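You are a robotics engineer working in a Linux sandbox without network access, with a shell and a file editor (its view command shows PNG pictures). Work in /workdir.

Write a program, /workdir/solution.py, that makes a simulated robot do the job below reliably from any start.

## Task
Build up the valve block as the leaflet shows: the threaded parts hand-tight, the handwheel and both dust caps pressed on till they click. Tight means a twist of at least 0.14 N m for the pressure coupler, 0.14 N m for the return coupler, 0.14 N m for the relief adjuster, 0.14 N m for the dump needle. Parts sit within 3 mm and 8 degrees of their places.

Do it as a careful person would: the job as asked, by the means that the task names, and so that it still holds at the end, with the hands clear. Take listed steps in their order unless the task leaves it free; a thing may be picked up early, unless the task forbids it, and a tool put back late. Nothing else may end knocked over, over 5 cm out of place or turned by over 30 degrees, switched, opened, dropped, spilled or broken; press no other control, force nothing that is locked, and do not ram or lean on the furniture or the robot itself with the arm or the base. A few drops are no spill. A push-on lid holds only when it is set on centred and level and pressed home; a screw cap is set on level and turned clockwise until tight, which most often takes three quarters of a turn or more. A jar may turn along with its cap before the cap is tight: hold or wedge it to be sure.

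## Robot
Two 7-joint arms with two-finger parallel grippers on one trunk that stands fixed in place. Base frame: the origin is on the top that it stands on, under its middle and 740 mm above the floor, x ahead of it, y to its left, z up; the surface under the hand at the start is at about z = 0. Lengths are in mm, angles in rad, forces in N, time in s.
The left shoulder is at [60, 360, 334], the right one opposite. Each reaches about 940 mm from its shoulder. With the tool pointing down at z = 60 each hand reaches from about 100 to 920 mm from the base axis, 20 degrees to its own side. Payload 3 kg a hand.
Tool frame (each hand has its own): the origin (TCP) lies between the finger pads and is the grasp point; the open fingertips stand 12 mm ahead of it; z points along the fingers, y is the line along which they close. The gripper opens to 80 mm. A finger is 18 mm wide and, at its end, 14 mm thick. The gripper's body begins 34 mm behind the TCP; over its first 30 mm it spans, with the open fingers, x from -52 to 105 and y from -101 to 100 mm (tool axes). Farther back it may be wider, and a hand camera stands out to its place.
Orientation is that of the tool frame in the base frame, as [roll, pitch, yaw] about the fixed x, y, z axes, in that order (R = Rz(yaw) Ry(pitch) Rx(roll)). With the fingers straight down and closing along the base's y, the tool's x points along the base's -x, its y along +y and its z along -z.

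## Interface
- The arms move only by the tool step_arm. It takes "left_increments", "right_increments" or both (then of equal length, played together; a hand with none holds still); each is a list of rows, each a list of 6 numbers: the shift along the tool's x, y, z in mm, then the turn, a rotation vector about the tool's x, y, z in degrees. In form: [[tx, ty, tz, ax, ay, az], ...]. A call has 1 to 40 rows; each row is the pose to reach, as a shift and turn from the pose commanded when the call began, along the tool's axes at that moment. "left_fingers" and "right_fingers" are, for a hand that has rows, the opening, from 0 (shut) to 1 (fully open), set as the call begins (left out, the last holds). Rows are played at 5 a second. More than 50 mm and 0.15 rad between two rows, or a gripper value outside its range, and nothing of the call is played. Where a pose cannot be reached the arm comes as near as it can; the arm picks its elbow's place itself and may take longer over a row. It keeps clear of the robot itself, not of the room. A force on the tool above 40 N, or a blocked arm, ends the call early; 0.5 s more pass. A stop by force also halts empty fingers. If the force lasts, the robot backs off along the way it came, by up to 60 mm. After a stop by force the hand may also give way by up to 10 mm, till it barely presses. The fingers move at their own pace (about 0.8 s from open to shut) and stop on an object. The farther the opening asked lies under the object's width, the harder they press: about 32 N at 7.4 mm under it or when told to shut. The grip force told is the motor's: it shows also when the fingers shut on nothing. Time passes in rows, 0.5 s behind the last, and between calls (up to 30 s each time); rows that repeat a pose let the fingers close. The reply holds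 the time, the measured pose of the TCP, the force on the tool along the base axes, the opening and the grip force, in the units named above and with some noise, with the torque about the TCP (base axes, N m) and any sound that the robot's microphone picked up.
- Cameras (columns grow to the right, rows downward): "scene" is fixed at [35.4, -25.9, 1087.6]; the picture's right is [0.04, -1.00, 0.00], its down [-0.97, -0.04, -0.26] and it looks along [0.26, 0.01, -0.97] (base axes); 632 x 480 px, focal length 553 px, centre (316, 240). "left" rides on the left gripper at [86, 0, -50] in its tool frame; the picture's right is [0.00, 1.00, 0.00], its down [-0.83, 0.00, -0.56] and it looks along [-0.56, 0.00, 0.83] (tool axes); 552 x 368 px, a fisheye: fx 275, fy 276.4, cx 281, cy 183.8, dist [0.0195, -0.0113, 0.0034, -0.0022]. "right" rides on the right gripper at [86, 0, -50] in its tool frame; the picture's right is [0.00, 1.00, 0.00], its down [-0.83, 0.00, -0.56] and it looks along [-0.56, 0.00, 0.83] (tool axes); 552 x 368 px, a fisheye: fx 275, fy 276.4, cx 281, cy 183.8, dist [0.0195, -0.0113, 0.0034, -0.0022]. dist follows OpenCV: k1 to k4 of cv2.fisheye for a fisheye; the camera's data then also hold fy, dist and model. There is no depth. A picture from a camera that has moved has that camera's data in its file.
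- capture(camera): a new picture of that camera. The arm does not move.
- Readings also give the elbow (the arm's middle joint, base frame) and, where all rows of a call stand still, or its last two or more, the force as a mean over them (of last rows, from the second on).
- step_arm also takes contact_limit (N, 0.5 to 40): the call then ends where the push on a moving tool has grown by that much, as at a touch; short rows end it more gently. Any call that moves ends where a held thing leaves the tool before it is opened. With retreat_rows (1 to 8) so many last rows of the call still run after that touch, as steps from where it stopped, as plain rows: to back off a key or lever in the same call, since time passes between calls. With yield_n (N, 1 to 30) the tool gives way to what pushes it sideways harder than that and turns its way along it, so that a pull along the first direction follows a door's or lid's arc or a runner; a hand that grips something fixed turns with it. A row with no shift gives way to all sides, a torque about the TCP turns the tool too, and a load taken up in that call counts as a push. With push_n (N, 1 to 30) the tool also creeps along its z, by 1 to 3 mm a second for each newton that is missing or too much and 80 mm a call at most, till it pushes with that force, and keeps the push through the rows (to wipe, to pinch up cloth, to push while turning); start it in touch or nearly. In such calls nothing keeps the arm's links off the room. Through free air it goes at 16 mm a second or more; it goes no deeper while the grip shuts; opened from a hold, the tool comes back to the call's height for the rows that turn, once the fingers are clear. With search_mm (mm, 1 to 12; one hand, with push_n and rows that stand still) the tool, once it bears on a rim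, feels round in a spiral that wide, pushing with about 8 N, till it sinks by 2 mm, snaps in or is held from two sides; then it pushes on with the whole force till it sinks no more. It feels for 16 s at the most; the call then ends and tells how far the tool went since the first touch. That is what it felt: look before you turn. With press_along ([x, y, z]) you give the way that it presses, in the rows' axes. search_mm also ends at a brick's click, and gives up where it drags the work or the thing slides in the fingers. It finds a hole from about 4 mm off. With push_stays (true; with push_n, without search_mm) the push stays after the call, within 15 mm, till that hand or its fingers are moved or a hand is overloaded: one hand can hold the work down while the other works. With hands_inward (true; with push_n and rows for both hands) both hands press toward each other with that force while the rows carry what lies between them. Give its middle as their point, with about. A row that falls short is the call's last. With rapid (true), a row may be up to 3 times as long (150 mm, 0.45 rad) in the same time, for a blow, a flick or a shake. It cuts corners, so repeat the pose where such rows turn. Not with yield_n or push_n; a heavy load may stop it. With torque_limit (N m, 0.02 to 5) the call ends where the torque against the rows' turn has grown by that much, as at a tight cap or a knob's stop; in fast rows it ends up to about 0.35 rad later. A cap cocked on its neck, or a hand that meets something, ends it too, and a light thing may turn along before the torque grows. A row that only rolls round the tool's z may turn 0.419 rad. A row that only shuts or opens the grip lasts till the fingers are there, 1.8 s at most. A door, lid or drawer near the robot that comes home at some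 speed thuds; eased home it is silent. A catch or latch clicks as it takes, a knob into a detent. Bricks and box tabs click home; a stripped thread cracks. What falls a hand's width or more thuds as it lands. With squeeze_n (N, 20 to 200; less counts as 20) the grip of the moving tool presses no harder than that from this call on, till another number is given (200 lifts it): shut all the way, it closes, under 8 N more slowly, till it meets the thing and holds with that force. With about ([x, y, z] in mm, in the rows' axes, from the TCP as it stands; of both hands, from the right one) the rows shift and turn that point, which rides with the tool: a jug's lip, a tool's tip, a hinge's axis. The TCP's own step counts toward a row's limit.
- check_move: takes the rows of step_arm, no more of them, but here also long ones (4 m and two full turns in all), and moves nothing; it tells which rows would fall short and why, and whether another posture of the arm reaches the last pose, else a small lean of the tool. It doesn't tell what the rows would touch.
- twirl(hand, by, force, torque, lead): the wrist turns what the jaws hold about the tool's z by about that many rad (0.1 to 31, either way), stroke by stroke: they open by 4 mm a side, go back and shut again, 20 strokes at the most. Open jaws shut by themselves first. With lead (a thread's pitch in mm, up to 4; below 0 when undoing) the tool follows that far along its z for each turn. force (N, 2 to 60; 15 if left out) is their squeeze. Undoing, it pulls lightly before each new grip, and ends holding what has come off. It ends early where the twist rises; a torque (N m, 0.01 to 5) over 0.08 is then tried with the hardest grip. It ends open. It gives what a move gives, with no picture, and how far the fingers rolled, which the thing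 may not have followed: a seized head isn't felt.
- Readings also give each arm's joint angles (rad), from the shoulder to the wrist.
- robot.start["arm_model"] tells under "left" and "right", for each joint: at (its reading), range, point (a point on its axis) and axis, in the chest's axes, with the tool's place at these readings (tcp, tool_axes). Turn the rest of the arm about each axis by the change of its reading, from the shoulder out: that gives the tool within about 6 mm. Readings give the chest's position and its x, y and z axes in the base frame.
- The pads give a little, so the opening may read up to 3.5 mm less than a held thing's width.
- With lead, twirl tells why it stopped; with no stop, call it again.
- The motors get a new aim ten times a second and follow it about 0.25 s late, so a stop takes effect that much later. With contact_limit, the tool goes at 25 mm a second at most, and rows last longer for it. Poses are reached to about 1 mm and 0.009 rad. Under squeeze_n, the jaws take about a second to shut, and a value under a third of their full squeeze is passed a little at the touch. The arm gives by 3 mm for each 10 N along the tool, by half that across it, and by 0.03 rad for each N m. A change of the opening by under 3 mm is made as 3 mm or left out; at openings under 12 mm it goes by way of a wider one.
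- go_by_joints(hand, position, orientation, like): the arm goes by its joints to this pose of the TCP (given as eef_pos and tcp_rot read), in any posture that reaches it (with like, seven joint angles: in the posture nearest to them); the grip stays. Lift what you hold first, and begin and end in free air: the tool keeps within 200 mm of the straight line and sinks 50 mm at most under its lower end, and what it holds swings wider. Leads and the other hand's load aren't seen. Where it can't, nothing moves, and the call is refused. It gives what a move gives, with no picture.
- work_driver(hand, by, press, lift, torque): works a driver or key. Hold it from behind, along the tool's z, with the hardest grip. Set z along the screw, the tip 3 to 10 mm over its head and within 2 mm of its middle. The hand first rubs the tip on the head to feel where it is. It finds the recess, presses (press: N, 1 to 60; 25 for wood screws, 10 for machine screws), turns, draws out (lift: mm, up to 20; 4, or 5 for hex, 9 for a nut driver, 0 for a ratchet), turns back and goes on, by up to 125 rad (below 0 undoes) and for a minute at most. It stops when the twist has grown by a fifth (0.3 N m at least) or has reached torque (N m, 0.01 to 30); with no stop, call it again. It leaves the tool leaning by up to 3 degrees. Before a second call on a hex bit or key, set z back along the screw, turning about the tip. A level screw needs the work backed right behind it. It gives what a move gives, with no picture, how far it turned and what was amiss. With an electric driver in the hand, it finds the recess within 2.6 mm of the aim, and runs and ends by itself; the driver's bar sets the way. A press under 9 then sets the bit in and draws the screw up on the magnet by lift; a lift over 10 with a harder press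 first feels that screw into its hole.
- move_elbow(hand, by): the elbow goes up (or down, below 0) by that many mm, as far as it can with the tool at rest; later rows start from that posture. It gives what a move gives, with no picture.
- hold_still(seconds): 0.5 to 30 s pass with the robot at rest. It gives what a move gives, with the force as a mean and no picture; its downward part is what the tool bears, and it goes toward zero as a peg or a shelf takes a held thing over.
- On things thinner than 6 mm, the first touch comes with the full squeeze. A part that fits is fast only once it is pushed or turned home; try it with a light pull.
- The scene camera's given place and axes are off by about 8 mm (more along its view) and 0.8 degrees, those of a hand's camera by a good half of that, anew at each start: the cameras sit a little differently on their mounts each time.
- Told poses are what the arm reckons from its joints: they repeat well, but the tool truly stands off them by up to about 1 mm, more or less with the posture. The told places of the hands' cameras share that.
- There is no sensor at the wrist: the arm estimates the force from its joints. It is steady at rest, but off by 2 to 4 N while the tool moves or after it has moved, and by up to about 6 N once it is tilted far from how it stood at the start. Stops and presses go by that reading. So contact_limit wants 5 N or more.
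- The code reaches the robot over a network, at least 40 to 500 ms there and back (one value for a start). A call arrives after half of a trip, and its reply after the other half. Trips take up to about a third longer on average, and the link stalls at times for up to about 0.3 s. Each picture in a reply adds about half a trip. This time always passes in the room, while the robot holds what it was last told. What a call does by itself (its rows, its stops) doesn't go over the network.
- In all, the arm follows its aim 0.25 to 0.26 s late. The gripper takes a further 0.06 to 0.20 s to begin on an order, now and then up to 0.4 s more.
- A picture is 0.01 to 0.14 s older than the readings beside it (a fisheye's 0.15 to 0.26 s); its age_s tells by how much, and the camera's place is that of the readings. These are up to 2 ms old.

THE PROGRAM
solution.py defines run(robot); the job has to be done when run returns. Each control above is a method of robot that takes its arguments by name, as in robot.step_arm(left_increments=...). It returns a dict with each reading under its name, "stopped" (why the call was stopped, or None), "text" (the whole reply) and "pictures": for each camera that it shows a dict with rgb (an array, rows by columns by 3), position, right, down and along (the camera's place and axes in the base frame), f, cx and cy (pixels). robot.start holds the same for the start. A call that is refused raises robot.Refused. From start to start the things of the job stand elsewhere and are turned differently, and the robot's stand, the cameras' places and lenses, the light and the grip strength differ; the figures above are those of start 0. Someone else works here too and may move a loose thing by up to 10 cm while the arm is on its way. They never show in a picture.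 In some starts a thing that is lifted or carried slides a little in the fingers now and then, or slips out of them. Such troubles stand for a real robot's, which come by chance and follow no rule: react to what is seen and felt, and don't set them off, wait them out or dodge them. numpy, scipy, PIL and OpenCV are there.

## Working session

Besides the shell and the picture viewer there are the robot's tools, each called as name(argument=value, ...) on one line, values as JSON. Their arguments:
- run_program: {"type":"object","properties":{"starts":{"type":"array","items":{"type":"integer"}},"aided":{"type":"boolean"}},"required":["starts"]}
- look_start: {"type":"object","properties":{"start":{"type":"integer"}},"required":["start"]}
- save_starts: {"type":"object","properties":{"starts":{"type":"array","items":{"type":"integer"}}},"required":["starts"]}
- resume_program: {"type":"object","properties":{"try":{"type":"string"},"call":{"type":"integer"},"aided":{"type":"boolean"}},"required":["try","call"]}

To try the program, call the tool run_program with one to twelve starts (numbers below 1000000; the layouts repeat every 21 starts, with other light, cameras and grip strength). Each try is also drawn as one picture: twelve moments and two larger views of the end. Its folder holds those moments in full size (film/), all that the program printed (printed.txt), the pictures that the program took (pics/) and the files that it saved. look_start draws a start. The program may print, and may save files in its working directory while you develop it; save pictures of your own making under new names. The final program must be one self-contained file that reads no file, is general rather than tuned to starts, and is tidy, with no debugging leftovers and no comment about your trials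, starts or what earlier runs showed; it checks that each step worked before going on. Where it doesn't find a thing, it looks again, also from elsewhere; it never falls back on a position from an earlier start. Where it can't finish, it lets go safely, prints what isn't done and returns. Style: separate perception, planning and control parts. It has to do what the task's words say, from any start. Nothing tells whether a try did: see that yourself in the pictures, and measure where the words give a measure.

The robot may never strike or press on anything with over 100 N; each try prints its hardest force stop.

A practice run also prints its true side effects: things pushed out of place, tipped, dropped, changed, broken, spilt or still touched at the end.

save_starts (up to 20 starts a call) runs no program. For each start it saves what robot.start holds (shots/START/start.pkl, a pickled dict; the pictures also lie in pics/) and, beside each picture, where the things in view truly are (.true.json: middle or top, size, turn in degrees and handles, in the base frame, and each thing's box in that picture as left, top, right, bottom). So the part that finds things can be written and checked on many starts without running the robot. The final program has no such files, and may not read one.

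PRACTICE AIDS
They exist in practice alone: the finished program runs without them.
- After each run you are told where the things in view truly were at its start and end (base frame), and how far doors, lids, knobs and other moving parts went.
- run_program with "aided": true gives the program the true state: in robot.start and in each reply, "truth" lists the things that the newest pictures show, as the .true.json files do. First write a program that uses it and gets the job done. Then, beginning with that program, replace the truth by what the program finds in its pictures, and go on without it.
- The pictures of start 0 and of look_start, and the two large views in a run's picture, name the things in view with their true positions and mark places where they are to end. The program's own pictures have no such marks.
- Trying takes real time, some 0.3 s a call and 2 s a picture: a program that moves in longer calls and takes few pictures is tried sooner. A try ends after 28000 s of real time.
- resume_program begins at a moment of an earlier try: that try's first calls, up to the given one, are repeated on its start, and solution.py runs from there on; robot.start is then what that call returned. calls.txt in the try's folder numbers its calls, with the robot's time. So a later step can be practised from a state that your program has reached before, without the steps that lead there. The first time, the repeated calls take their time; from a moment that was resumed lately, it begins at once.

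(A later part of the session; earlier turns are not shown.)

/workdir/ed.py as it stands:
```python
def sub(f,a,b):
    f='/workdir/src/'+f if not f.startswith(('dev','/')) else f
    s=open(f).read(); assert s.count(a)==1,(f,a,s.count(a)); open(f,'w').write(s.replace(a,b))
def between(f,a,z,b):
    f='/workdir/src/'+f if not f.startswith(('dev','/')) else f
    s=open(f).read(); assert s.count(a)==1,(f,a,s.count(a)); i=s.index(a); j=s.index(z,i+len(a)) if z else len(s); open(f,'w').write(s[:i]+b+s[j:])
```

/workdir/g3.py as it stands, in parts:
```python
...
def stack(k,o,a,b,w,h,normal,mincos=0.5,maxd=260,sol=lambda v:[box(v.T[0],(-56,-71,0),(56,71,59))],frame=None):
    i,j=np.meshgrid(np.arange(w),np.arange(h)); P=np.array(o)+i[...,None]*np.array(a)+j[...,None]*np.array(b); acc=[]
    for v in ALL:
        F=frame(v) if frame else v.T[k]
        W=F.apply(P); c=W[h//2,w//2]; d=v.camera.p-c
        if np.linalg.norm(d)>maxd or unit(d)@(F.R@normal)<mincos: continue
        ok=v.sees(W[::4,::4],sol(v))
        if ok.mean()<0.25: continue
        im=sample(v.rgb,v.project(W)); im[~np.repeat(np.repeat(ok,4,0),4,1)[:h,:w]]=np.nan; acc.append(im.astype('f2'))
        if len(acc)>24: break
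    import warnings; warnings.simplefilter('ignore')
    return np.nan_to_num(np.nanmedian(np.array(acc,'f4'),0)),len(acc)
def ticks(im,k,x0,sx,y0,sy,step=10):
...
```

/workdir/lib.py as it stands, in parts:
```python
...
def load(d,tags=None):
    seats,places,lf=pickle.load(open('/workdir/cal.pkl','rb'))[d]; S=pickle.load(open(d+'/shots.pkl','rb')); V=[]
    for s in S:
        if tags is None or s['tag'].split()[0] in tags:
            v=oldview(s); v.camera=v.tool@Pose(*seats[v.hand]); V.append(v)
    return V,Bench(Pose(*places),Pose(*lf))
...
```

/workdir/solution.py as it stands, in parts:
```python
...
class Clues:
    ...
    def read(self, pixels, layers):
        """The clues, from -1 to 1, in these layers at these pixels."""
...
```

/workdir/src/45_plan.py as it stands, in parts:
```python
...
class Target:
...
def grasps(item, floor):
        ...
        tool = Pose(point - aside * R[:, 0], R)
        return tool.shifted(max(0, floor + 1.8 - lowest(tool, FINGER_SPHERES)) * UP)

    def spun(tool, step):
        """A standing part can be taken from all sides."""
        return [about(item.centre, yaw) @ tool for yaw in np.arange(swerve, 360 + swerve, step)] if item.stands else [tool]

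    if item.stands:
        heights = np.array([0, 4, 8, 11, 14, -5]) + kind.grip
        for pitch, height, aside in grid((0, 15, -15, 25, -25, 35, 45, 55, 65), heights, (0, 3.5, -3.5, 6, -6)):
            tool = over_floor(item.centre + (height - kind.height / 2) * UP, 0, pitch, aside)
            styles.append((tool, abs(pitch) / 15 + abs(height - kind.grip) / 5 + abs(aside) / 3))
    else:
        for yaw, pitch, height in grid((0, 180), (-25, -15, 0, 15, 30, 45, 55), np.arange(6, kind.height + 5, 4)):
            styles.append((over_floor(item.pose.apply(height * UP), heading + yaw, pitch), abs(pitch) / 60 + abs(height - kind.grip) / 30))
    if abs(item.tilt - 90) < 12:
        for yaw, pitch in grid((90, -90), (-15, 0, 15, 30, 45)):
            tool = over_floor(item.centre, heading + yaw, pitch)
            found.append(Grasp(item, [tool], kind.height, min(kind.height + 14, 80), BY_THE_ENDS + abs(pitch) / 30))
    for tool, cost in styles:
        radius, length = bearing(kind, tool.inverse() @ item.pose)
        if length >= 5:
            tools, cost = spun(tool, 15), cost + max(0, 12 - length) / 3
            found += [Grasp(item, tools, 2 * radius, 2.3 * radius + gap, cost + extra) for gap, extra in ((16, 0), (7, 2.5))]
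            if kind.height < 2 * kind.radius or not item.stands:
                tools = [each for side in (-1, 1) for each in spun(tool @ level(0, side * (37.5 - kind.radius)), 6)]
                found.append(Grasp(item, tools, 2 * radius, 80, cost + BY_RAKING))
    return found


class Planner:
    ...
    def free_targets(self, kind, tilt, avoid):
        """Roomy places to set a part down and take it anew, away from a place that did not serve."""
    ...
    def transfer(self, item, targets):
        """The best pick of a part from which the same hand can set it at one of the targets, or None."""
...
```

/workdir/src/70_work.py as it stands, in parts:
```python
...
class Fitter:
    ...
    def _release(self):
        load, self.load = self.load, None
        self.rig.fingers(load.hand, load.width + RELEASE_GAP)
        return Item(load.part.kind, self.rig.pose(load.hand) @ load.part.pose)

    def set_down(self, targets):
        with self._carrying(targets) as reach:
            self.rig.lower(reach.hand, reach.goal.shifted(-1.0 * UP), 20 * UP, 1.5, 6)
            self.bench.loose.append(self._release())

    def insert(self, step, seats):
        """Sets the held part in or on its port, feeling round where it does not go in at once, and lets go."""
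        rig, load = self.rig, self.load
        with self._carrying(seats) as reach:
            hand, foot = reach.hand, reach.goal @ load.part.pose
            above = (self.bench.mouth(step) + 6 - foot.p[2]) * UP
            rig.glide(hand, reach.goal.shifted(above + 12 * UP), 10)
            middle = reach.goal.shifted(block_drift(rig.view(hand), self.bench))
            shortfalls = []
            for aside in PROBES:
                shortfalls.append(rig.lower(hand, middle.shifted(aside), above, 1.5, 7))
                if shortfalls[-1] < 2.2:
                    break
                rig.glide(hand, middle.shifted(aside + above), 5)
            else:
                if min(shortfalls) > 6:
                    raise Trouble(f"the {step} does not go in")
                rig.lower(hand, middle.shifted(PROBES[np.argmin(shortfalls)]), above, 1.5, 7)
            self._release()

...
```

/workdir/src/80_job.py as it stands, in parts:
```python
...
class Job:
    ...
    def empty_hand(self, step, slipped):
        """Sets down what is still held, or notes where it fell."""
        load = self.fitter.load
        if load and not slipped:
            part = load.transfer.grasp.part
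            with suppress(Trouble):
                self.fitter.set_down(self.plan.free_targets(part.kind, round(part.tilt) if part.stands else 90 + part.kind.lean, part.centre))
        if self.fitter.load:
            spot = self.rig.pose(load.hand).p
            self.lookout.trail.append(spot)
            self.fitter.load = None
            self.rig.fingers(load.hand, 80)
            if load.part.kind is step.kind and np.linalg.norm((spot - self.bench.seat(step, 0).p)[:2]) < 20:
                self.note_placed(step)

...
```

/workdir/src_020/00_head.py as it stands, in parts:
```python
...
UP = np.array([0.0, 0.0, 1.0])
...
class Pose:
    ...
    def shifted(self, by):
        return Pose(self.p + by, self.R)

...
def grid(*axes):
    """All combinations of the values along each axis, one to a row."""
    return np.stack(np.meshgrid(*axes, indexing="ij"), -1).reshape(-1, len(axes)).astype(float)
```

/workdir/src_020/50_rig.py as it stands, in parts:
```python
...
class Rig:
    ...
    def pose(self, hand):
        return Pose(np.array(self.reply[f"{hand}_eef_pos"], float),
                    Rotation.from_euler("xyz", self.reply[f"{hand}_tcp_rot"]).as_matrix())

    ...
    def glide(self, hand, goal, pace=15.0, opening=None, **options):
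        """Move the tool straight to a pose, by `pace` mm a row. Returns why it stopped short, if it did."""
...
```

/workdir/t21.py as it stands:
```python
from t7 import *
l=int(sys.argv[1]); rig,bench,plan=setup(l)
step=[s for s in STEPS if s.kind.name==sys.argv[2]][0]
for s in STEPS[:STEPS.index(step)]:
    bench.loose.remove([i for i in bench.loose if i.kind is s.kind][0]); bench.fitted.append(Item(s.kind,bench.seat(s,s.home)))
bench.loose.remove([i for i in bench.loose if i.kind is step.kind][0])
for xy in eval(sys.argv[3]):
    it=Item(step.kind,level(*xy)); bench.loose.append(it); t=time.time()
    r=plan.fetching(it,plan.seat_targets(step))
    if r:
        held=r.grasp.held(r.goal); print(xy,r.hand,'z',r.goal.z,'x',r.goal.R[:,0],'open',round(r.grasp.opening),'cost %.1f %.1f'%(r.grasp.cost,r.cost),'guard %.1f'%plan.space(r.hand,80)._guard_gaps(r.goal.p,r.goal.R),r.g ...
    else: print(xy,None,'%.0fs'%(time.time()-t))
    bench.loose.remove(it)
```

```bash
cd /workdir && cat ed.py && sed -n 1,155p src/00_head.py && cat t7.py
```

```text
def sub(f,a,b):
    f='/workdir/src/'+f if not f.startswith(('dev','/')) else f
    s=open(f).read(); assert s.count(a)==1,(f,a,s.count(a)); open(f,'w').write(s.replace(a,b))
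def between(f,a,z,b):
    f='/workdir/src/'+f if not f.startswith(('dev','/')) else f
    s=open(f).read(); assert s.count(a)==1,(f,a,s.count(a)); i=s.index(a); j=s.index(z,i+len(a)) if z else len(s); open(f,'w').write(s[:i]+b+s[j:])
"""Builds up the valve block as its leaflet shows.

Layout of this file: geometry and the catalogue of parts, perception, planning, control, the job.
Lengths are in mm, in the robot's base frame unless a name says otherwise; angles in degrees,
joint angles in rad.
"""
from contextlib import contextmanager, suppress
from copy import deepcopy
from dataclasses import dataclass, field, replace
from functools import lru_cache
from itertools import compress, product

import cv2
import numpy as np
from scipy import ndimage
from scipy.optimize import least_squares
from scipy.sparse.csgraph import dijkstra
from scipy.spatial.transform import Rotation

HANDS = ("left", "right")
UP = np.array([0.0, 0.0, 1.0])
DOWN = np.diag([-1.0, 1.0, -1.0])            # fingers down, hand camera on the robot's side
RANDOM = np.random.default_rng(0)


class Trouble(Exception):
    """A step did not work out; the message says which and how."""


# ======================================================================================
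# Geometry
# ======================================================================================

def turn(axis, degrees):
    """The rotation about x, y or z by this angle, or the rotations by these angles."""
    return Rotation.from_rotvec(np.multiply.outer(np.radians(degrees), np.eye(3)["xyz".index(axis)])).as_matrix()


def unit(v):
    v = np.asarray(v, float)
    return v / np.maximum(np.linalg.norm(v, axis=-1, keepdims=True), 1e-9)


def nearest_rotation(matrix):
    u, _, vt = np.linalg.svd(matrix)
    return u @ vt


def frame_along(axis):
    """A rotation whose third column is this axis, and whose second column is level."""
    side = np.cross(UP, axis)
    side = unit(side) if np.linalg.norm(side) > 1e-4 else np.array([0.0, 1.0, 0.0])
    return np.column_stack([np.cross(side, axis), side, axis])


def angle_between(a, b):
    return float(np.degrees(np.arccos(np.clip(unit(a) @ unit(b), -1, 1))))


@dataclass
class Pose:
    p: np.ndarray
    R: np.ndarray

    def __matmul__(self, other):
        return Pose(self.p + self.R @ other.p, self.R @ other.R)

    def apply(self, points):
        return np.asarray(points, float) @ self.R.T + self.p

    def inverse(self):
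        return Pose(-self.R.T @ self.p, self.R.T)

    def shifted(self, by):
        return Pose(self.p + by, self.R)

    @property
    def z(self):
        return self.R[:, 2]


def nudged(figures):
    """A motion, from three shifts and a rotation vector in degrees."""
    return Pose(np.array(figures[:3], float), cv2.Rodrigues(np.radians(np.array(figures[3:6], float)))[0])


def figures_of(motion):
    return np.r_[motion.p, Rotation.from_matrix(motion.R).as_rotvec(degrees=True)]


@dataclass
class Solid:
    """A box with rounded upright edges; with the largest rounding it is a cylinder."""
    pose: Pose
    half: tuple
    rounding: float = 0.0

    def grown(self, by):
        return Solid(self.pose, tuple(half + by for half in self.half), self.rounding + by)


def box(frame, low, high, rounding=0.0):
    low, high = np.array(low, float), np.array(high, float)
    return Solid(Pose(frame.apply((low + high) / 2), frame.R), tuple((high - low) / 2), rounding)


def cylinder(frame, radius, low, high):
    return box(frame, (-radius, -radius, low), (radius, radius, high), radius)


def level(x, y, z=0.0, yaw=0.0):
    return Pose(np.array([x, y, z], float), turn("z", yaw))


def distance_to(solids, points):
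    """Signed distance from each point to the nearest of the solids."""
    nearest = np.full(points.shape[:-1], np.inf)
    for solid in solids:
        local = np.abs((points - solid.pose.p) @ solid.pose.R) - solid.half
        x, y, z = local[..., 0] + solid.rounding, local[..., 1] + solid.rounding, local[..., 2]
        flat = np.hypot(np.maximum(x, 0), np.maximum(y, 0)) + np.minimum(np.maximum(x, y), 0) - solid.rounding
        gap = np.hypot(np.maximum(flat, 0), np.maximum(z, 0)) + np.minimum(np.maximum(flat, z), 0)
        nearest = np.minimum(nearest, gap)
    return nearest


def first_hit(solids, origin, rays):
    """How far each unit ray goes till it meets one of the solids, and which one it meets."""
    depth, which = np.full(rays.shape[:-1], np.inf), np.full(rays.shape[:-1], -1)
    for index, solid in enumerate(solids):
        start, way = (origin - solid.pose.p) @ solid.pose.R, rays @ solid.pose.R + 1e-12
        a, b = (-start - solid.half) / way, (-start + solid.half) / way
        enter, leave = np.minimum(a, b), np.maximum(a, b)
        enter = np.maximum(np.maximum(enter[..., 0], enter[..., 1]), enter[..., 2])
        leave = np.minimum(np.minimum(leave[..., 0], leave[..., 1]), leave[..., 2])
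        if solid.rounding == solid.half[0]:
            flat = way[..., 0] ** 2 + way[..., 1] ** 2
            middle = -(way[..., 0] * start[..., 0] + way[..., 1] * start[..., 1]) / flat
            outside = start[..., 0] ** 2 + start[..., 1] ** 2 - solid.rounding ** 2
            chord = np.sqrt(np.maximum(middle ** 2 - outside / flat, 0))
            enter, leave = np.maximum(enter, middle - chord), np.minimum(leave, middle + chord)
        met = (enter < leave) & (enter > 0) & (enter < depth)
        depth[met], which[met] = enter[met], index
    return depth, which


def in_sight(solids, eye, points, slack=1.5):
    """Which points have none of the solids between them and the eye."""
    towards = points - eye
    return first_hit(solids, eye, unit(towards))[0] > np.linalg.norm(towards, axis=-1) - slack


def grid(*axes):
    """All combinations of the values along each axis, one to a row."""
    return np.stack(np.meshgrid(*axes, indexing="ij"), -1).reshape(-1, len(axes)).astype(float)
from lib import *
exec(open('src/50_rig.py').read()); exec(open('dev/d1.py').read())
class Fake:
    start=START
def setup(l):
    rig=Rig(Fake); rig.reply=dict(START)
    for h in HANDS: rig.reply[h+'_joint angles']=PARKED
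    bench=true_bench(L[l]); return rig,bench,Planner(rig,bench)
def chain(plan,step,item,always=False):
    bench=plan.bench; out=[]; t=time.time(); loud=always
    for k in range(4):
        r=plan.transfer(item,plan.seat_targets(step)); final=r is not None
        r=r or plan.restaging(item)
        if r is None: out.append('NONE'); loud=True; break
        pick,g=r,r.grasp; held=g.held(pick.goal); pl=r.onward
        if pl is None: out.append('flaky'); loud=True; continue
        out.append(f"[{pick.hand} {angle_between(pick.goal.z,-UP):.0f}>{angle_between(pl.goal.z,-UP):.0f} c{g.cost:.1f} {pick.cost:.1f} {pl.cost:.1f} tcp{held.pose.inverse().p.round()} len{bearing(item.kind,held.pose)[1]} to{(pl.goal@held.pose).p.round()}]")
        loud|=g.cost>1.9 or pick.cost>4 or pl.cost>4 or not final or item.tilt>5
        if final: break
        bench.loose.remove(item); item=Item(item.kind,pl.goal@held.pose); item.pose.p[2]-=1; bench.loose.append(item)
    bench.loose.remove(item); t=time.time()-t
    return (' '.join(out)+f' {t:.1f}s') if loud or t>4 else None
if __name__=='__main__':
  for l in map(int,sys.argv[1:]):
    rig,bench,plan=setup(l)
    for step in STEPS:
        item=[i for i in bench.loose if i.kind is step.kind][0]
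        if item.tilt:
            f=Item(item.kind,Pose(item.centre,np.eye(3))@level(0,0,0,180)@Pose(-item.centre,np.eye(3))@item.pose); bench.loose.remove(item); bench.loose.append(f)
            print(l,step,item.centre,'flipped',chain(plan,step,f)); bench.loose.append(item)
        s=chain(plan,step,item)
        if s: print(l,step,item.centre,round(item.tilt),s,flush=True)
        new=Item(step.kind,bench.seat(step,step.home)); bench.fitted.append(new)
        if step.fastening=='screw':
            try: plan.turning(step) or print(l,"no room to turn",step)
            except Trouble as e: print(l,e)
        if plan.touching(step) is None: print(l,'no touch',step)
```

```bash
cd /workdir && cat src/40_kin.py
```

```text
# ======================================================================================
# Planning: the robot's body
# ======================================================================================

def rod(start, end, radius, count):
    """A row of spheres, each as x, y, z, radius."""
    return np.c_[np.linspace(start, end, count), np.full(count, radius)]


LINK_A = (0, 0, 0, 82.5, -82.5, 0, 88)       # modified Denavit-Hartenberg figures of an arm
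LINK_D = (0, 0, 316, 0, 384, 0, 0)
LINK_TWIST = (0, -90, 90, 90, -90, 90, 90)
JOINT_SIGN = {"left": (-1, 1, -1, -1, -1, -1, -1), "right": (1, 1, 1, -1, 1, -1, 1)}
JOINT_ZERO = (0, 0, 0, 0, 0, np.pi, 0)
TOOL_LENGTH = 207.0
LINK_SPHERES = (
    np.r_[rod((0, -75, 0), (0, -30, 0), 58, 2), rod((0, -15, -65), (0, 0, -170), 58, 3)],
    np.r_[rod((0, 0, 30), (0, 0, 75), 58, 2), rod((0, -65, 15), (0, -170, 0), 58, 3)],
    np.r_[rod((0, 0, -110), (30, 10, -50), 58, 2), rod((82, 20, 0), (82, 60, 0), 55, 2)],
    np.r_[rod((0, 0, 20), (0, 0, 60), 55, 2), rod((-50, 50, 10), (-82, 95, 0), 58, 2)],
    np.r_[rod((0, 0, -230), (0, 35, -185), 56, 2), rod((0, 75, -145), (0, 95, -55), 36, 4),
          rod((0, 45, 0), (0, 80, 0), 52, 2)],
    np.r_[[(0, 0, 0, 50)], rod((85, -10, 0), (85, 38, 0), 48, 2)],
    rod((0, 0, 45), (0, 0, 72), 47, 2),
)
HAND_SPHERES = np.r_[
    rod((0, -86, -50), (0, 86, -50), 17, 11), rod((0, -80, -68), (0, 80, -68), 24, 8),
    rod((0, -78, -88), (0, 78, -88), 25, 7), rod((-38, 0, -57), (-38, 0, -74), 19, 2),
    rod((0, -65, -130), (0, 65, -130), 28, 2), rod((35, 0, -92), (72, 0, -74), 9, 4),
    rod((93, -7, -62), (93, 7, -62), 20, 2)]
FINGER_SPHERES = np.r_[grid((-5, 0, 5), (4, 10), (8, 2), (4,)), grid((-3, 3), (7,), (-5,), (7,)),
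                       [(0, 14, -14, 10), (0, 18, -27, 11)]]
GUARDED_SPHERES = np.array([                 # the hand as the robot reckons it, to keep it off the arms' feet
    (x, side * y, z, radius) for side in (-1, 1) for x, y, z, radius in
    ((99, 10, -56, 17), (0, 82, -42, 33), (-7, 85, -71, 31), (-24, 6, -55, 44), (-16, 80, -131, 25))], float)
FINGERTIP = 12.0
PAD_X, PAD_Z = (-8.5, 8.5), (-5.0, 11.0)     # where the pads bear, in the tool frame
CAMERA = Pose(np.array([86.0, 0.0, -50.0]), turn("y", -34) @ turn("z", 90))
ARM_MARGIN, HAND_MARGIN = 8.0, 3.0
OWN_BODY_MARGIN = 22.0                       # the arms refuse to come much nearer to each other,
FOLD_LIMIT = 3.11                            # and to fold a twisted forearm farther against the upper arm
BOUNDS = [box(level(0, 0), low, high) for low, high in (       # the bench, and how far the arms may swing out
    ((-2000, -2000, -900), (2000, 2000, 0)), ((-2000, -2000, 0), (-450, 2000, 2000)),
    ((-2000, -2000, 0), (2000, -1000, 2000)), ((-2000, 1000, 0), (2000, 2000, 2000)))]


def gripper_spheres(*openings):
    """The hand and its fingers at these openings, in the tool frame."""
    finger = np.vstack([FINGER_SPHERES + (0, opening / 2, 0, 0) for opening in openings])
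    return np.r_[HAND_SPHERES + (0, 0, 0, HAND_MARGIN), finger, finger * (1, -1, 1, 1)]


class Chain:
    """Kinematics of one arm, for many postures at once."""

    def __init__(self, hand, start):
        model = start["arm_model"][hand]
        self.sign = np.array(JOINT_SIGN[hand])
        self.low, self.high = np.array(model["range"]).T
        self.shoulder = np.array(model["point"][0]) + start["chest position"]
        self.twists = [turn("x", twist) for twist in LINK_TWIST]
        self.tool_turn = np.eye(3)
        self.tool_turn = self.frames([model["at"]])[1][0, 7].T @ nearest_rotation(np.array(model["tool_axes"]).T)

    def frames(self, postures):
        """Origins and axes of the seven links and of the tool."""
        angles = np.asarray(postures, float) * self.sign + JOINT_ZERO
        count = len(angles)
        origins, axes = np.empty((count, 8, 3)), np.empty((count, 8, 3, 3))
        p, R = np.tile(self.shoulder, (count, 1)), np.tile(np.eye(3), (count, 1, 1))
        for j in range(7):
            R = (R.reshape(-1, 3) @ self.twists[j]).reshape(-1, 3, 3)
            p = p + LINK_A[j] * R[..., 0] + LINK_D[j] * R[..., 2]
            c, s = np.cos(angles[:, j, None]), np.sin(angles[:, j, None])
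            R = np.stack([c * R[..., 0] + s * R[..., 1], c * R[..., 1] - s * R[..., 0], R[..., 2]], -1)
            origins[:, j], axes[:, j] = p, R
        origins[:, 7], axes[:, 7] = p + TOOL_LENGTH * R[..., 2], R @ self.tool_turn
        return origins, axes

    def tool(self, posture):
        origins, axes = self.frames([posture])
        return Pose(origins[0, 7], axes[0, 7])

    def spheres(self, postures, tool_spheres):
        """Centres (per posture), radii and link numbers of the spheres that cover arm and tool."""
        origins, axes = self.frames(postures)
        groups = [s + (0, 0, 0, ARM_MARGIN) for s in LINK_SPHERES] + [tool_spheres]
        centres = [origins[:, j, None] + s[:, :3] @ axes[:, j].transpose(0, 2, 1) for j, s in enumerate(groups)]
        links = np.concatenate([np.full(len(s), j) for j, s in enumerate(groups)])
        return np.concatenate(centres, 1), np.concatenate(groups)[:, 3], links

    def room(self, postures):
        """How far the joint nearest to its end is from it."""
        return np.minimum(postures - self.low, self.high - postures).min(-1)

    def solve(self, p, R, seeds, steps=40, centring=0.3):
        """Postures near the seeds that bring the tool to these poses, and which of them do."""
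        q = np.array(seeds, float)
        low, high = self.low + 0.03, self.high - 0.03
        for step in range(steps):
            origins, axes = self.frames(q)
            miss = np.c_[(p - origins[:, 7]) / 300,
                         Rotation.from_matrix(R @ axes[:, 7].transpose(0, 2, 1)).as_rotvec()]
            pivots = axes[:, :7, :, 2] * self.sign[:, None]
            jacobian = np.concatenate([np.cross(pivots, origins[:, 7:] - origins[:, :7]) / 300, pivots], 2)
            urge = np.clip(low + 0.5 - q, 0, None) - np.clip(q - high + 0.5, 0, None)
            urge *= centring * (step < steps - 6)
            free = np.ones_like(q)
            for _ in range(2):
                jt = jacobian * free[..., None]
                j = jt.transpose(0, 2, 1)
                pull = np.linalg.solve(j @ jt + 1e-3 * np.eye(6), miss[..., None] - j @ urge[..., None])
                change = urge * free + (jt @ pull)[..., 0]
                free *= ~(((q <= low) & (change < 0)) | ((q >= high) & (change > 0)))
            change *= np.minimum(1, 0.5 / (np.abs(change).max(1, keepdims=True) + 1e-9))
            q = np.clip(q + change, low, high)
        return q, np.linalg.norm(miss, axis=1) < 0.003

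    def raised(self, postures, heights):
        """Postures like these, with the tool about so much higher."""
        origins, axes = self.frames(postures)
        return self.solve(origins[:, 7] + np.outer(heights, UP), axes[:, 7], postures, 4)[0]

    def seeds(self, points):
        """Random postures that face these points roughly, elbow up."""
        towards = np.asarray(points) - self.shoulder
        count = len(towards)
        q = RANDOM.uniform((-0.7, -0.3, -0.7, 1.8, -2.6, -0.2, -3.3), (0.7, 0.8, 0.7, 2.9, 2.6, 1.3, 1.8), (count, 7))
        q[:, 0] += self.sign[0] * np.arctan2(towards[:, 1], towards[:, 0])
        q[:, 4] *= RANDOM.choice([0.2, 1.0], count)
        return np.clip(q, self.low + 0.1, self.high - 0.1)


def foot_solids(shoulder):
    """The fixed foot of an arm."""
    foot = level(shoulder[0], shoulder[1])
    return [cylinder(foot, 73, 0, 45), cylinder(foot, 66, 0, 90), cylinder(foot, 59, 0, 145),
            box(foot, (-155, -97, 0), (25, 97, 16), 25), box(foot, (-145, -76, 0), (10, 76, 80), 25),
            box(foot, (-105, -62, 0), (0, 62, 120), 25)]


def guard_solids(shoulder):
    """The room round an arm's foot that the robot keeps its hands out of."""
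    foot = level(shoulder[0] + 6, shoulder[1] + 6)
    return [box(foot, (-152, -82, 52), (82, 82, 100), 82), cylinder(foot, 82, 52, 157)]


def mast_solids():
    """The camera mast between the arms."""
    foot = level(0, 0)
    return [cylinder(foot, 53, 0, 50), cylinder(foot, 45, 0, 68), cylinder(foot, 32, 0, 95),
            box(foot, (-110, -29, 91), (76, 29, 113), 6), cylinder(Pose(np.array([4.0, 0, 110]), turn("y", -13)), 20, 0, 900)]


class Space:
    """Where one arm may be: clear of the solids, the guards, the other arm and itself."""

    def __init__(self, chain, tool_spheres, solids, guards, other_arm):
        self.chain, self.tool_spheres, self.other_arm = chain, tool_spheres, other_arm
        self.solids, self.guards = BOUNDS + solids, guards

    def tightness(self, p, R):
        """What it costs that the tool comes near to things along each of these paths; infinite where it would touch.

        At need the hand may use up most of its margin.
        """
        centres = p[:, :, None] + self.tool_spheres[:, :3] @ R.swapaxes(2, 3)
        gaps, body = self._gaps(self.solids, centres, self.tool_spheres[:, 3]).min(1), len(HAND_SPHERES)
        used, guarded = -gaps[:, :body].min(1), self._guard_gaps(p, R).min(1)
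        cost = 0.15 * (np.clip(1 - gaps / 9, 0, 1) ** 2).sum(1) + (used > 0) * (2 + 2 * used) + np.clip(5 - guarded, 0, 5)
        return np.where((used < HAND_MARGIN - 0.5) & (gaps[:, body:].min(1) > 0) & (guarded > 0), cost, np.inf)

    def _guard_gaps(self, p, R):
        centres = p[..., None, :] + GUARDED_SPHERES[:, :3] @ R.swapaxes(-1, -2)
        return self._gaps(self.guards, centres, GUARDED_SPHERES[:, 3]).min(-1)

    def gaps(self, postures):
        """For each posture the smallest gaps of each sort: the tool's to the solids and the guards, then the arm's."""
        centres, radii, links = self.chain.spheres(postures, self.tool_spheres)
        tool, outer, wrist, inner = links == 7, links >= 2, links >= 4, links <= 1
        forearm = np.flatnonzero(links == 4)[:5]
        other, other_radii = self.other_arm
        fold = postures[:, 3] - 0.3 * np.sin(postures[:, 4])
        return np.column_stack([
            self._gaps(self.solids, centres[:, tool], radii[tool]).min(1),
            self._guard_gaps(*(frames[:, 7] for frames in self.chain.frames(postures))),
            self._gaps(self.solids + self.guards, centres[:, outer & ~tool], radii[outer & ~tool]).min(1),
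            400 * (FOLD_LIMIT - fold),
            self._between(centres[:, wrist], radii[wrist], centres[:, inner], radii[inner] + 12),
            self._between(centres[:, tool], radii[tool], centres[:, forearm], radii[forearm] - 20),
            self._between(centres[:, outer], radii[outer], other[None], other_radii + OWN_BODY_MARGIN)])

    @staticmethod
    def _gaps(solids, centres, radii):
        """Gaps between these spheres and the solids; those over 40 mm count as 40."""
        flat, radii = centres.reshape(-1, 3), np.broadcast_to(radii, centres.shape[:-1]).ravel()
        gaps, (x, y, z) = np.full(len(flat), 40.0), np.ascontiguousarray(flat.T)
        for solid in solids:
            extent, middle = np.abs(solid.pose.R) @ solid.half + 40, solid.pose.p
            near = np.flatnonzero(np.abs(z - middle[2]) - radii < extent[2])
            near = near[(np.abs(x[near] - middle[0]) - radii[near] < extent[0])
                        & (np.abs(y[near] - middle[1]) - radii[near] < extent[1])]
            if len(near):
                gaps[near] = np.minimum(gaps[near], distance_to([solid], flat[near]) - radii[near])
        return gaps.reshape(centres.shape[:-1])

    @staticmethod
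    def _between(a, a_radii, b, b_radii):
        squares = (a * a).sum(-1)[:, :, None] + (b * b).sum(-1)[:, None] - 2 * a @ b.transpose(0, 2, 1)
        return (np.sqrt(np.maximum(squares, 0)) - a_radii[:, None] - b_radii).min((1, 2))

    def _waypoints(self, ends, count, spread):
        """Random postures between two others, with the tool higher; a third of them with the elbow up."""
        chain, along = self.chain, np.clip(RANDOM.uniform(-0.3, 1.3, (count, 1)), 0, 1)
        shares = np.c_[1 - along, along]
        postures = shares @ ends + RANDOM.normal(0, spread, (count, 7)) * RANDOM.random((count, 1))
        postures = chain.raised(postures, RANDOM.uniform(0, 500 * spread, count))
        postures[::3, :4] = chain.seeds(shares[::3] @ chain.frames(ends)[0][:, 7])[:, :4]
        postures = np.r_[postures, chain.raised(np.tile(ends, (3, 1)), np.repeat((40, 90, 160), 2))]
        return np.clip(postures, chain.low + 0.06, chain.high - 0.06)

    def route(self, start, goal, margin, hints=()):
        """Postures from start to goal with straight, clear joint moves between them, or None."""
        ends = np.array([start, goal])
        end_gaps = np.minimum(self.gaps(ends) - 1, margin)

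        def free(postures):
            """The margin may shrink near an end to what that end itself has."""
            away = np.abs(postures[:, None] - ends).max(-1, keepdims=True)
            return (self.gaps(postures) >= np.minimum((end_gaps + 40 * away).min(1), margin)).all(1)

        def clear(a, b):
            return free(np.linspace(a, b, int(np.abs(b - a).max() / 0.035) + 2)).all()

        if clear(start, goal):
            return [goal]
        for count, spread in ((60, 0.2), (150, 0.35), (400, 0.7)):
            nodes = np.vstack([self._waypoints(ends, count, spread), *hints])
            nodes = np.r_[ends, nodes[free(nodes)]]
            cost = np.linalg.norm((nodes[:, None] - nodes) * (1, 1.3, 1, 1, 0.6, 0.6, 0.4), axis=2) + 0.2
            for end, share in product((0, 1), (0.5, 0.25, 0.75, 0.12, 0.38, 0.62)):
                linked = np.flatnonzero(cost[end])
                barred = linked[~free(ends[end] + share * (nodes[linked] - ends[end]))]
                cost[end, barred] = cost[barred, end] = 0
            checked = set()
            for _ in range(120):
                before = dijkstra(cost, indices=0, return_predecessors=True)[1]
                if before[1] < 0:
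                    break
                path = [1]
                while path[0] != 0:
                    path.insert(0, before[path[0]])
                for a, b in zip(path, path[1:]):
                    if (a, b) not in checked and not clear(nodes[a], nodes[b]):
                        cost[a, b] = cost[b, a] = 0
                        break
                    checked.add((a, b))
                else:
                    return list(nodes[path[1:]])
        return None
```

```bash
cd /workdir && python - <<'E'
from ed import sub
sub('45_plan.py',"""        heights = np.array([0, 4, 8, 11, 14, -5]) + kind.grip
        for pitch, height, aside in grid((0, 15, -15, 25, -25, 35, 45, 55, 65), heights, (0, 3.5, -3.5, 6, -6)):
""","""        heights, asides = np.array([0, 4, 8, 11, 14, -5]) + kind.grip, (0, 3.5, -3.5, 6, -6, 8.5, -8.5)
        for pitch, height, aside in grid((0, 15, -15, 25, -25, -33, 35, 45, 55, 65), heights, asides):
""")
sub('45_plan.py',"tools, cost = spun(tool, 15), cost + max(0, 12 - length) / 3","cost += max(0, 12 - length) / 3\n            tools = spun(tool, 15 if cost < 5 else 6)")
E
grep -n "RED_CAP\|BLUE_CAP" src/10_parts.py | head -5; cat lib.py | head -30; OMP_NUM_THREADS=1 python t21.py 16 "pressure dust cap" "[(184,-352),(184,-352),(184,-352),(153,-287),(170,-320)]"
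```

```text
69:RED_CAP = Kind("pressure dust cap", "red", ((18, 15.2),), 15, spots=((12.3, "red"), None), hollow=True)
70:BLUE_CAP = Kind("return dust cap", "blue", ((19, 12.5), (23, 13.3)), 17, spots=((9.5, "blue"), None), hollow=True)
96:    Step(RED_CAP, "P", "press", 112, 108.5), Step(BLUE_CAP, "T", "press", 91.5, 88.5),
import pickle,time,sys,glob,json,os
for f in sorted(glob.glob('/workdir/src/[0-4]*.py')): exec(compile(open(f).read(),f,'exec'))
np.set_printoptions(precision=2,suppress=True,linewidth=200)
L=pickle.load(open('/workdir/layouts.pkl','rb'))
START=pickle.load(open('/workdir/shots/0/start.pkl','rb'))
def block_of(layout):
    b=[x for x in L[layout%21] if 'board' in x['name']][0]; return np.array(b['centre'][:2])+[0,235 if 'coup' in b['name'] else -235]
def toolpose(now,h): return Pose(np.array(now[h+'_eef_pos'],float),Rotation.from_euler('xyz',now[h+'_tcp_rot']).as_matrix())
def oldview(s):
    v=View(s['hand'],s,toolpose(s['now'],s['hand']),CAMERA,s['now'][s['hand']+'_width']); v.tag=s['tag']; v.truth=s['truth']; v.width=s['now'][s['hand']+'_width']; v.raw=s['rgb']
    return v
def draw(v,items,k=2,box=None):
    im=cv2.resize(v.raw[...,::-1],None,fx=k,fy=k,interpolation=cv2.INTER_CUBIC)
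    for pts,col in items:
        for u in (v.project(pts)+0.5)*k-0.5:
            if np.abs(u).max()<9000: cv2.circle(im,(int(round(u[0])),int(round(u[1]))),0 if k<3 else 1,col,-1)
    return im
def sheet(ims,cols,name='v/a.png'):
    H=max(i.shape[0] for i in ims); W=max(i.shape[1] for i in ims)
    ims=[cv2.copyMakeBorder(i,0,H-i.shape[0],0,W-i.shape[1],0) for i in ims]
    while len(ims)%cols: ims.append(ims[0]*0)
    cv2.imwrite(name,np.vstack([np.hstack(ims[i:i+cols]) for i in range(0,len(ims),cols)]))
def edges(s,step=1.5):
    pts=[]
    if s.rounding==s.half[0]:
        a=np.radians(np.arange(0,360,10))
        for z in (-1,1): pts.append(s.pose.apply(np.c_[np.cos(a)*s.half[0],np.sin(a)*s.half[0],0*a+z*s.half[2]]))
    else:
        for ax in range(3):
            for u,v in grid((-1,1),(-1,1)):
(184, -352) left z [-0.27 -0.17 -0.95] x [ 0.8   0.5  -0.32] open 80 cost 14.1 21.1 guard 3.6 [ 202.69 -366.59   20.26] len 7 19s
(184, -352) left z [-0.31 -0.2  -0.93] x [ 0.78  0.51 -0.37] open 80 cost 13.1 25.9 guard 2.3 [ 199.01 -368.81   21.71] len 7 19s
(184, -352) left z [-0.23 -0.13 -0.96] x [ 0.84  0.48 -0.27] open 80 cost 11.2 22.0 guard 0.2 [ 202.15 -367.34   14.84] len 11 20s
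(153, -287) right z [-0.71 -0.38 -0.6 ] x [-0.53 -0.28  0.8 ] open 80 cost 14.3 20.0 guard 3.0 [ 145.66 -265.64   18.2 ] len 13 23s
(170, -320) None 18s
```

```bash
cd /workdir && python - <<'E'
from ed import sub, between
sub('45_plan.py',"(0, 3.5, -3.5, 6, -6, 8.5, -8.5)","(0, 3.5, -3.5, 6, -6, 9, -9, -12)")
sub('00_head.py',"from contextlib import","import warnings\nfrom contextlib import")
sub('00_head.py',"RANDOM = np.random.default_rng(0)\n","RANDOM = np.random.default_rng(0)\n\nwarnings.filterwarnings(\"ignore\", \"Gimbal lock\")                 # any of the equivalent angles will do\n")
sub('70_work.py','''    def insert(self, step, seats):''','''    def put_by(self):
        """Sets the held part down on a free place as it stood before, or else on what is under the hand."""
        hand, part = self.load.hand, self.load.transfer.grasp.part
        try:
            self.set_down(self.plan.free_targets(part.kind, round(part.tilt) if part.stands else 90 + part.kind.lean, part.centre))
        except Blocked:
            tool = self.rig.pose(hand)
            self.rig.glide(hand, tool.shifted(-tool.p[2] * UP), 10, contact_limit=6)
            self.lookout.trail.append(self._release().centre)
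            self.rig.glide(hand, tool)

    def insert(self, step, seats):''')
between('80_job.py','''        load = self.fitter.load
        if load and not slipped:''','''        if self.fitter.load:
            spot''','''        load = self.fitter.load
        if load and not slipped:
            with suppress(Trouble):
                self.fitter.put_by()
''')
E
cat dev/w1.py | head -90;  OMP_NUM_THREADS=1 python t21.py 16 "pressure dust cap" "[(184,-352),(184,-352),(184,-352),(170,-320)]"
```

```text
# ---- dev logging wrapper ----
import pickle,time,traceback,resource,builtins
np.set_printoptions(precision=1,suppress=True,linewidth=200)
BYNAME={k.name:k for k in KINDS}
LOGF=open('log.txt','w'); META=[]; G={'calls':0,'tag':'','truth':[]}
def log(*a): builtins.print('%7.1f #%d'%(G['rig'].reply['clock'],G['calls']),*a,file=LOGF,flush=True)
def print(*a): builtins.print('%.0f #%d'%(G['rig'].reply['clock'],G['calls']),*a); log('PRINT',*a)
def near_truth(item):
    T=[t for t in G['truth'] or [] if t['name']==item.kind.name]
    return min(T,key=lambda t:np.linalg.norm(item.centre-t['centre'])) if T else None
def desc(i,R=np.eye(3)):
    if i is None: return 'None'
    t=near_truth(i); s=f"{i.kind.name} c{i.centre} tilt{i.tilt:.1f} m{i.match:.2f} s{i.support:.0f}"
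    return s+(f" ERR{(i.centre-t['centre'])@R} ttilt{t.get('tilt')}" if t else '')
def wrap(cls,name,after=None,before=None):
    f=getattr(cls,name)
    def g(self,*a,**k):
        old=G['tag']; G['tag']=old+'/'+name; b=before(self,*a,**k) if before else None
        try: r=f(self,*a,**k)
        finally: G['tag']=old
        if after: after(self,r,b,*a,**k)
        return r
    setattr(cls,name,g)
_order=Rig.order
def order(self,control,**k):
    G['rig']=self; G['calls']+=1; h=k.get('hand') or ('left' if 'left_increments' in k else 'right')
    try: s=_order(self,control,**k)
    except Trouble as e:
        G['calls']-=isinstance(e,Blocked); log('  !!',control,h,e,self.pose(h).p,self.posture(h).round(2).tolist(),np.round(k.get('like',0),2).tolist()); raise
    r=self.reply
    if control!='hold_still' and (control!='go_by_joints' or s or r.get('heard')):
        T=self.pose(h); log('   ',control,h,T.p,'yaw%.0f'%np.degrees(np.arctan2(T.R[1,0],T.R[0,0])),'w',self.width(h),'F',r[h+'_contact_force'],'M',r[h+'_moment'],{x:r[x] for x in r if x in('heard','fingers rolled','strokes')} or '',s.replace('the force on the tool changed by as much as was asked; the commanded pose now lies on the row\'s line, as far along as the tool got','contact')[:120],'OUT OF REACH' if 'out of reach' in r['text'] else '')
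    return s
Rig.order=order
def view(self,hand):
    self.order("hold_still",seconds=0.5); r=self.robot.capture(camera=hand); G['calls']+=1; G['truth']=r.get('truth')
    v=View(hand,r['pictures'][hand],self.pose(hand),self.mounts[hand],self.width(hand)); B=G['job'].bench; ld=G['job'].fitter.load
    P=lambda p:p and (p.p,p.R); I=lambda i:(i.kind.name,P(i.pose))
    META.append(dict(call=G['calls'],hand=hand,tag=G['tag'],tool=P(v.tool),mount=P(self.mounts[hand]),width=self.width(hand),truth=G['truth'],block=P(B.block),leaflet=P(B.leaflet),loose=[I(i) for i in B.loose],fitted=[I(i) for i in B.fitted],load=ld and I(ld.part),step=G.get('step')))
    return v
Rig.view=view
wrap(Lookout,'find_fixtures',lambda s,r,b:log('block',s.bench.block.p,'leaflet',s.bench.leaflet.p))
wrap(Lookout,'survey',lambda s,r,b,*a:log('survey missing',[k.name for k in s.bench.missing()],[(i.kind.name,i.centre.round().tolist(),round(i.tilt),round(float(i.match),2)) for i in s.bench.loose]))
wrap(Lookout,'search',lambda s,r,b,k:log('searched',k.name,[desc(i) for i in s.bench.loose if i.kind is k]))
wrap(Lookout,'inspect',lambda s,r,b,i:log('inspect',desc(r[0])))
wrap(Lookout,'examine',lambda s,r,b,i:log('examined',desc(i)))
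wrap(Lookout,'confirm',lambda s,r,b,h,i,c:log('confirm',desc(r,s.rig.pose(h).R)))
def _check(s,hand,path):
    try: _chk(s,hand,path)
    except Blocked: log('CHECK SHORT',hand,path[-1].p,path[-1].z,G['text'][-260:]); raise
_chk=Rig.check; Rig.check=_check
_ask=Rig.ask
def ask(s,c,**k):
    if s.reply['clock']>LIMIT: raise TimeoutError('dev limit')
    r=_ask(s,c,**k); G['text']=r['text']; G['calls']+=c=='check_move'; return r
Rig.ask=ask; LIMIT=4500
def _tr(s,t,b,item,*a): log('plan',t and (t.hand,'pitch %.0f>%.0f'%(angle_between(t.goal.z,-UP),angle_between(t.onward.goal.z,-UP)),'w%.1f o%.1f cost %.1f %.1f tot %.1f'%(t.grasp.width,t.grasp.opening,t.grasp.cost,t.onward.cost,t.cost),'to',t.onward.goal.p.round().tolist()),'cpu %.0f'%time.process_time())
wrap(Planner,'transfer',_tr); wrap(Fitter,'pick')
for n in ('insert','set_down','screw'): wrap(Fitter,n,None,lambda s,*a,n=n:log(n))
def _gauged(s,r,b,st):
    t=None
    if G['truth'] is not None:
        h=min(HANDS,key=lambda h:np.linalg.norm(s.rig.pose(h).p-s.bench.block.p)); s.rig.view(h); t=near_truth(Item(st.kind,s.bench.seat(st,st.home)))
    log('GAUGE',st,r and round(r,1),'home',st.home,'true',t and (t['foot_top_z'],t['tilt'],np.round(t['centre']-s.bench.seat(st,0).p,1)[:2].tolist()))
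wrap(Fitter,'gauge',_gauged,lambda s,st:log('gauge'))
_drift=block_drift
def block_drift(v,B):
    d=_drift(v,B); ld=G['job'].fitter.load; it=Item(ld.part.kind,v.tool@ld.part.pose)
    log('HELD',ld.hand,desc(it,v.tool.R),'pitch %.0f'%angle_between(v.tool.z,-UP),'drift',d@v.tool.R,'yaw %.0f'%np.degrees(np.arctan2(v.tool.R[1,0],v.tool.R[0,0]))); return d
wrap(Rig,'lower',lambda s,r,b,h,goal,*a:log('LOWERED short %.1f'%r,'miss',(s.pose(h).p-goal.p)@goal.R))
_travel=Rig.travel
def travel(s,h,sp,q):
    try: _travel(s,h,sp,q)
    except Blocked as e: log('BLOCKED',h,e,s.posture(h).round(2).tolist(),q.round(2).tolist()); raise
Rig.travel=travel
def _step(s,st): G['step']=STEPS.index(st); log('=====',st)
wrap(Job,'bring',None,_step); wrap(Job,'fasten',None,_step)
_init=Job.__init__
def init(self,robot): _init(self,robot); G['job']=self; G['rig']=self.rig
Job.__init__=init
_run=run
def run(robot):
    try: _run(robot)
    finally:
        pickle.dump(META,open('meta.pkl','wb')); print('cpu %.0f mem %d'%(time.process_time(),resource.getrusage(0).ru_maxrss/1000))
(184, -352) left z [-0.26 -0.17 -0.95] x [ 0.8   0.52 -0.31] open 80 cost 11.1 21.2 guard 1.2 [ 200.93 -367.59   17.15] len 11 19s
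(184, -352) left z [-0.3  -0.2  -0.93] x [ 0.77  0.52 -0.36] open 80 cost 13.1 24.0 guard 1.9 [ 199.19 -368.65   21.75] len 7 17s
(184, -352) left z [-0.28 -0.17 -0.95] x [ 0.8   0.5  -0.33] open 80 cost 14.3 20.0 guard 4.0 [ 203.04 -366.4    20.07] len 7 20s
(170, -320) None 17s
```

```bash
cd /workdir && cat src/*.py dev/w1.py > solution.py && python -c "
exec(open('solution.py').read())" && rm -f log.txt
```

```text
(no output)
```

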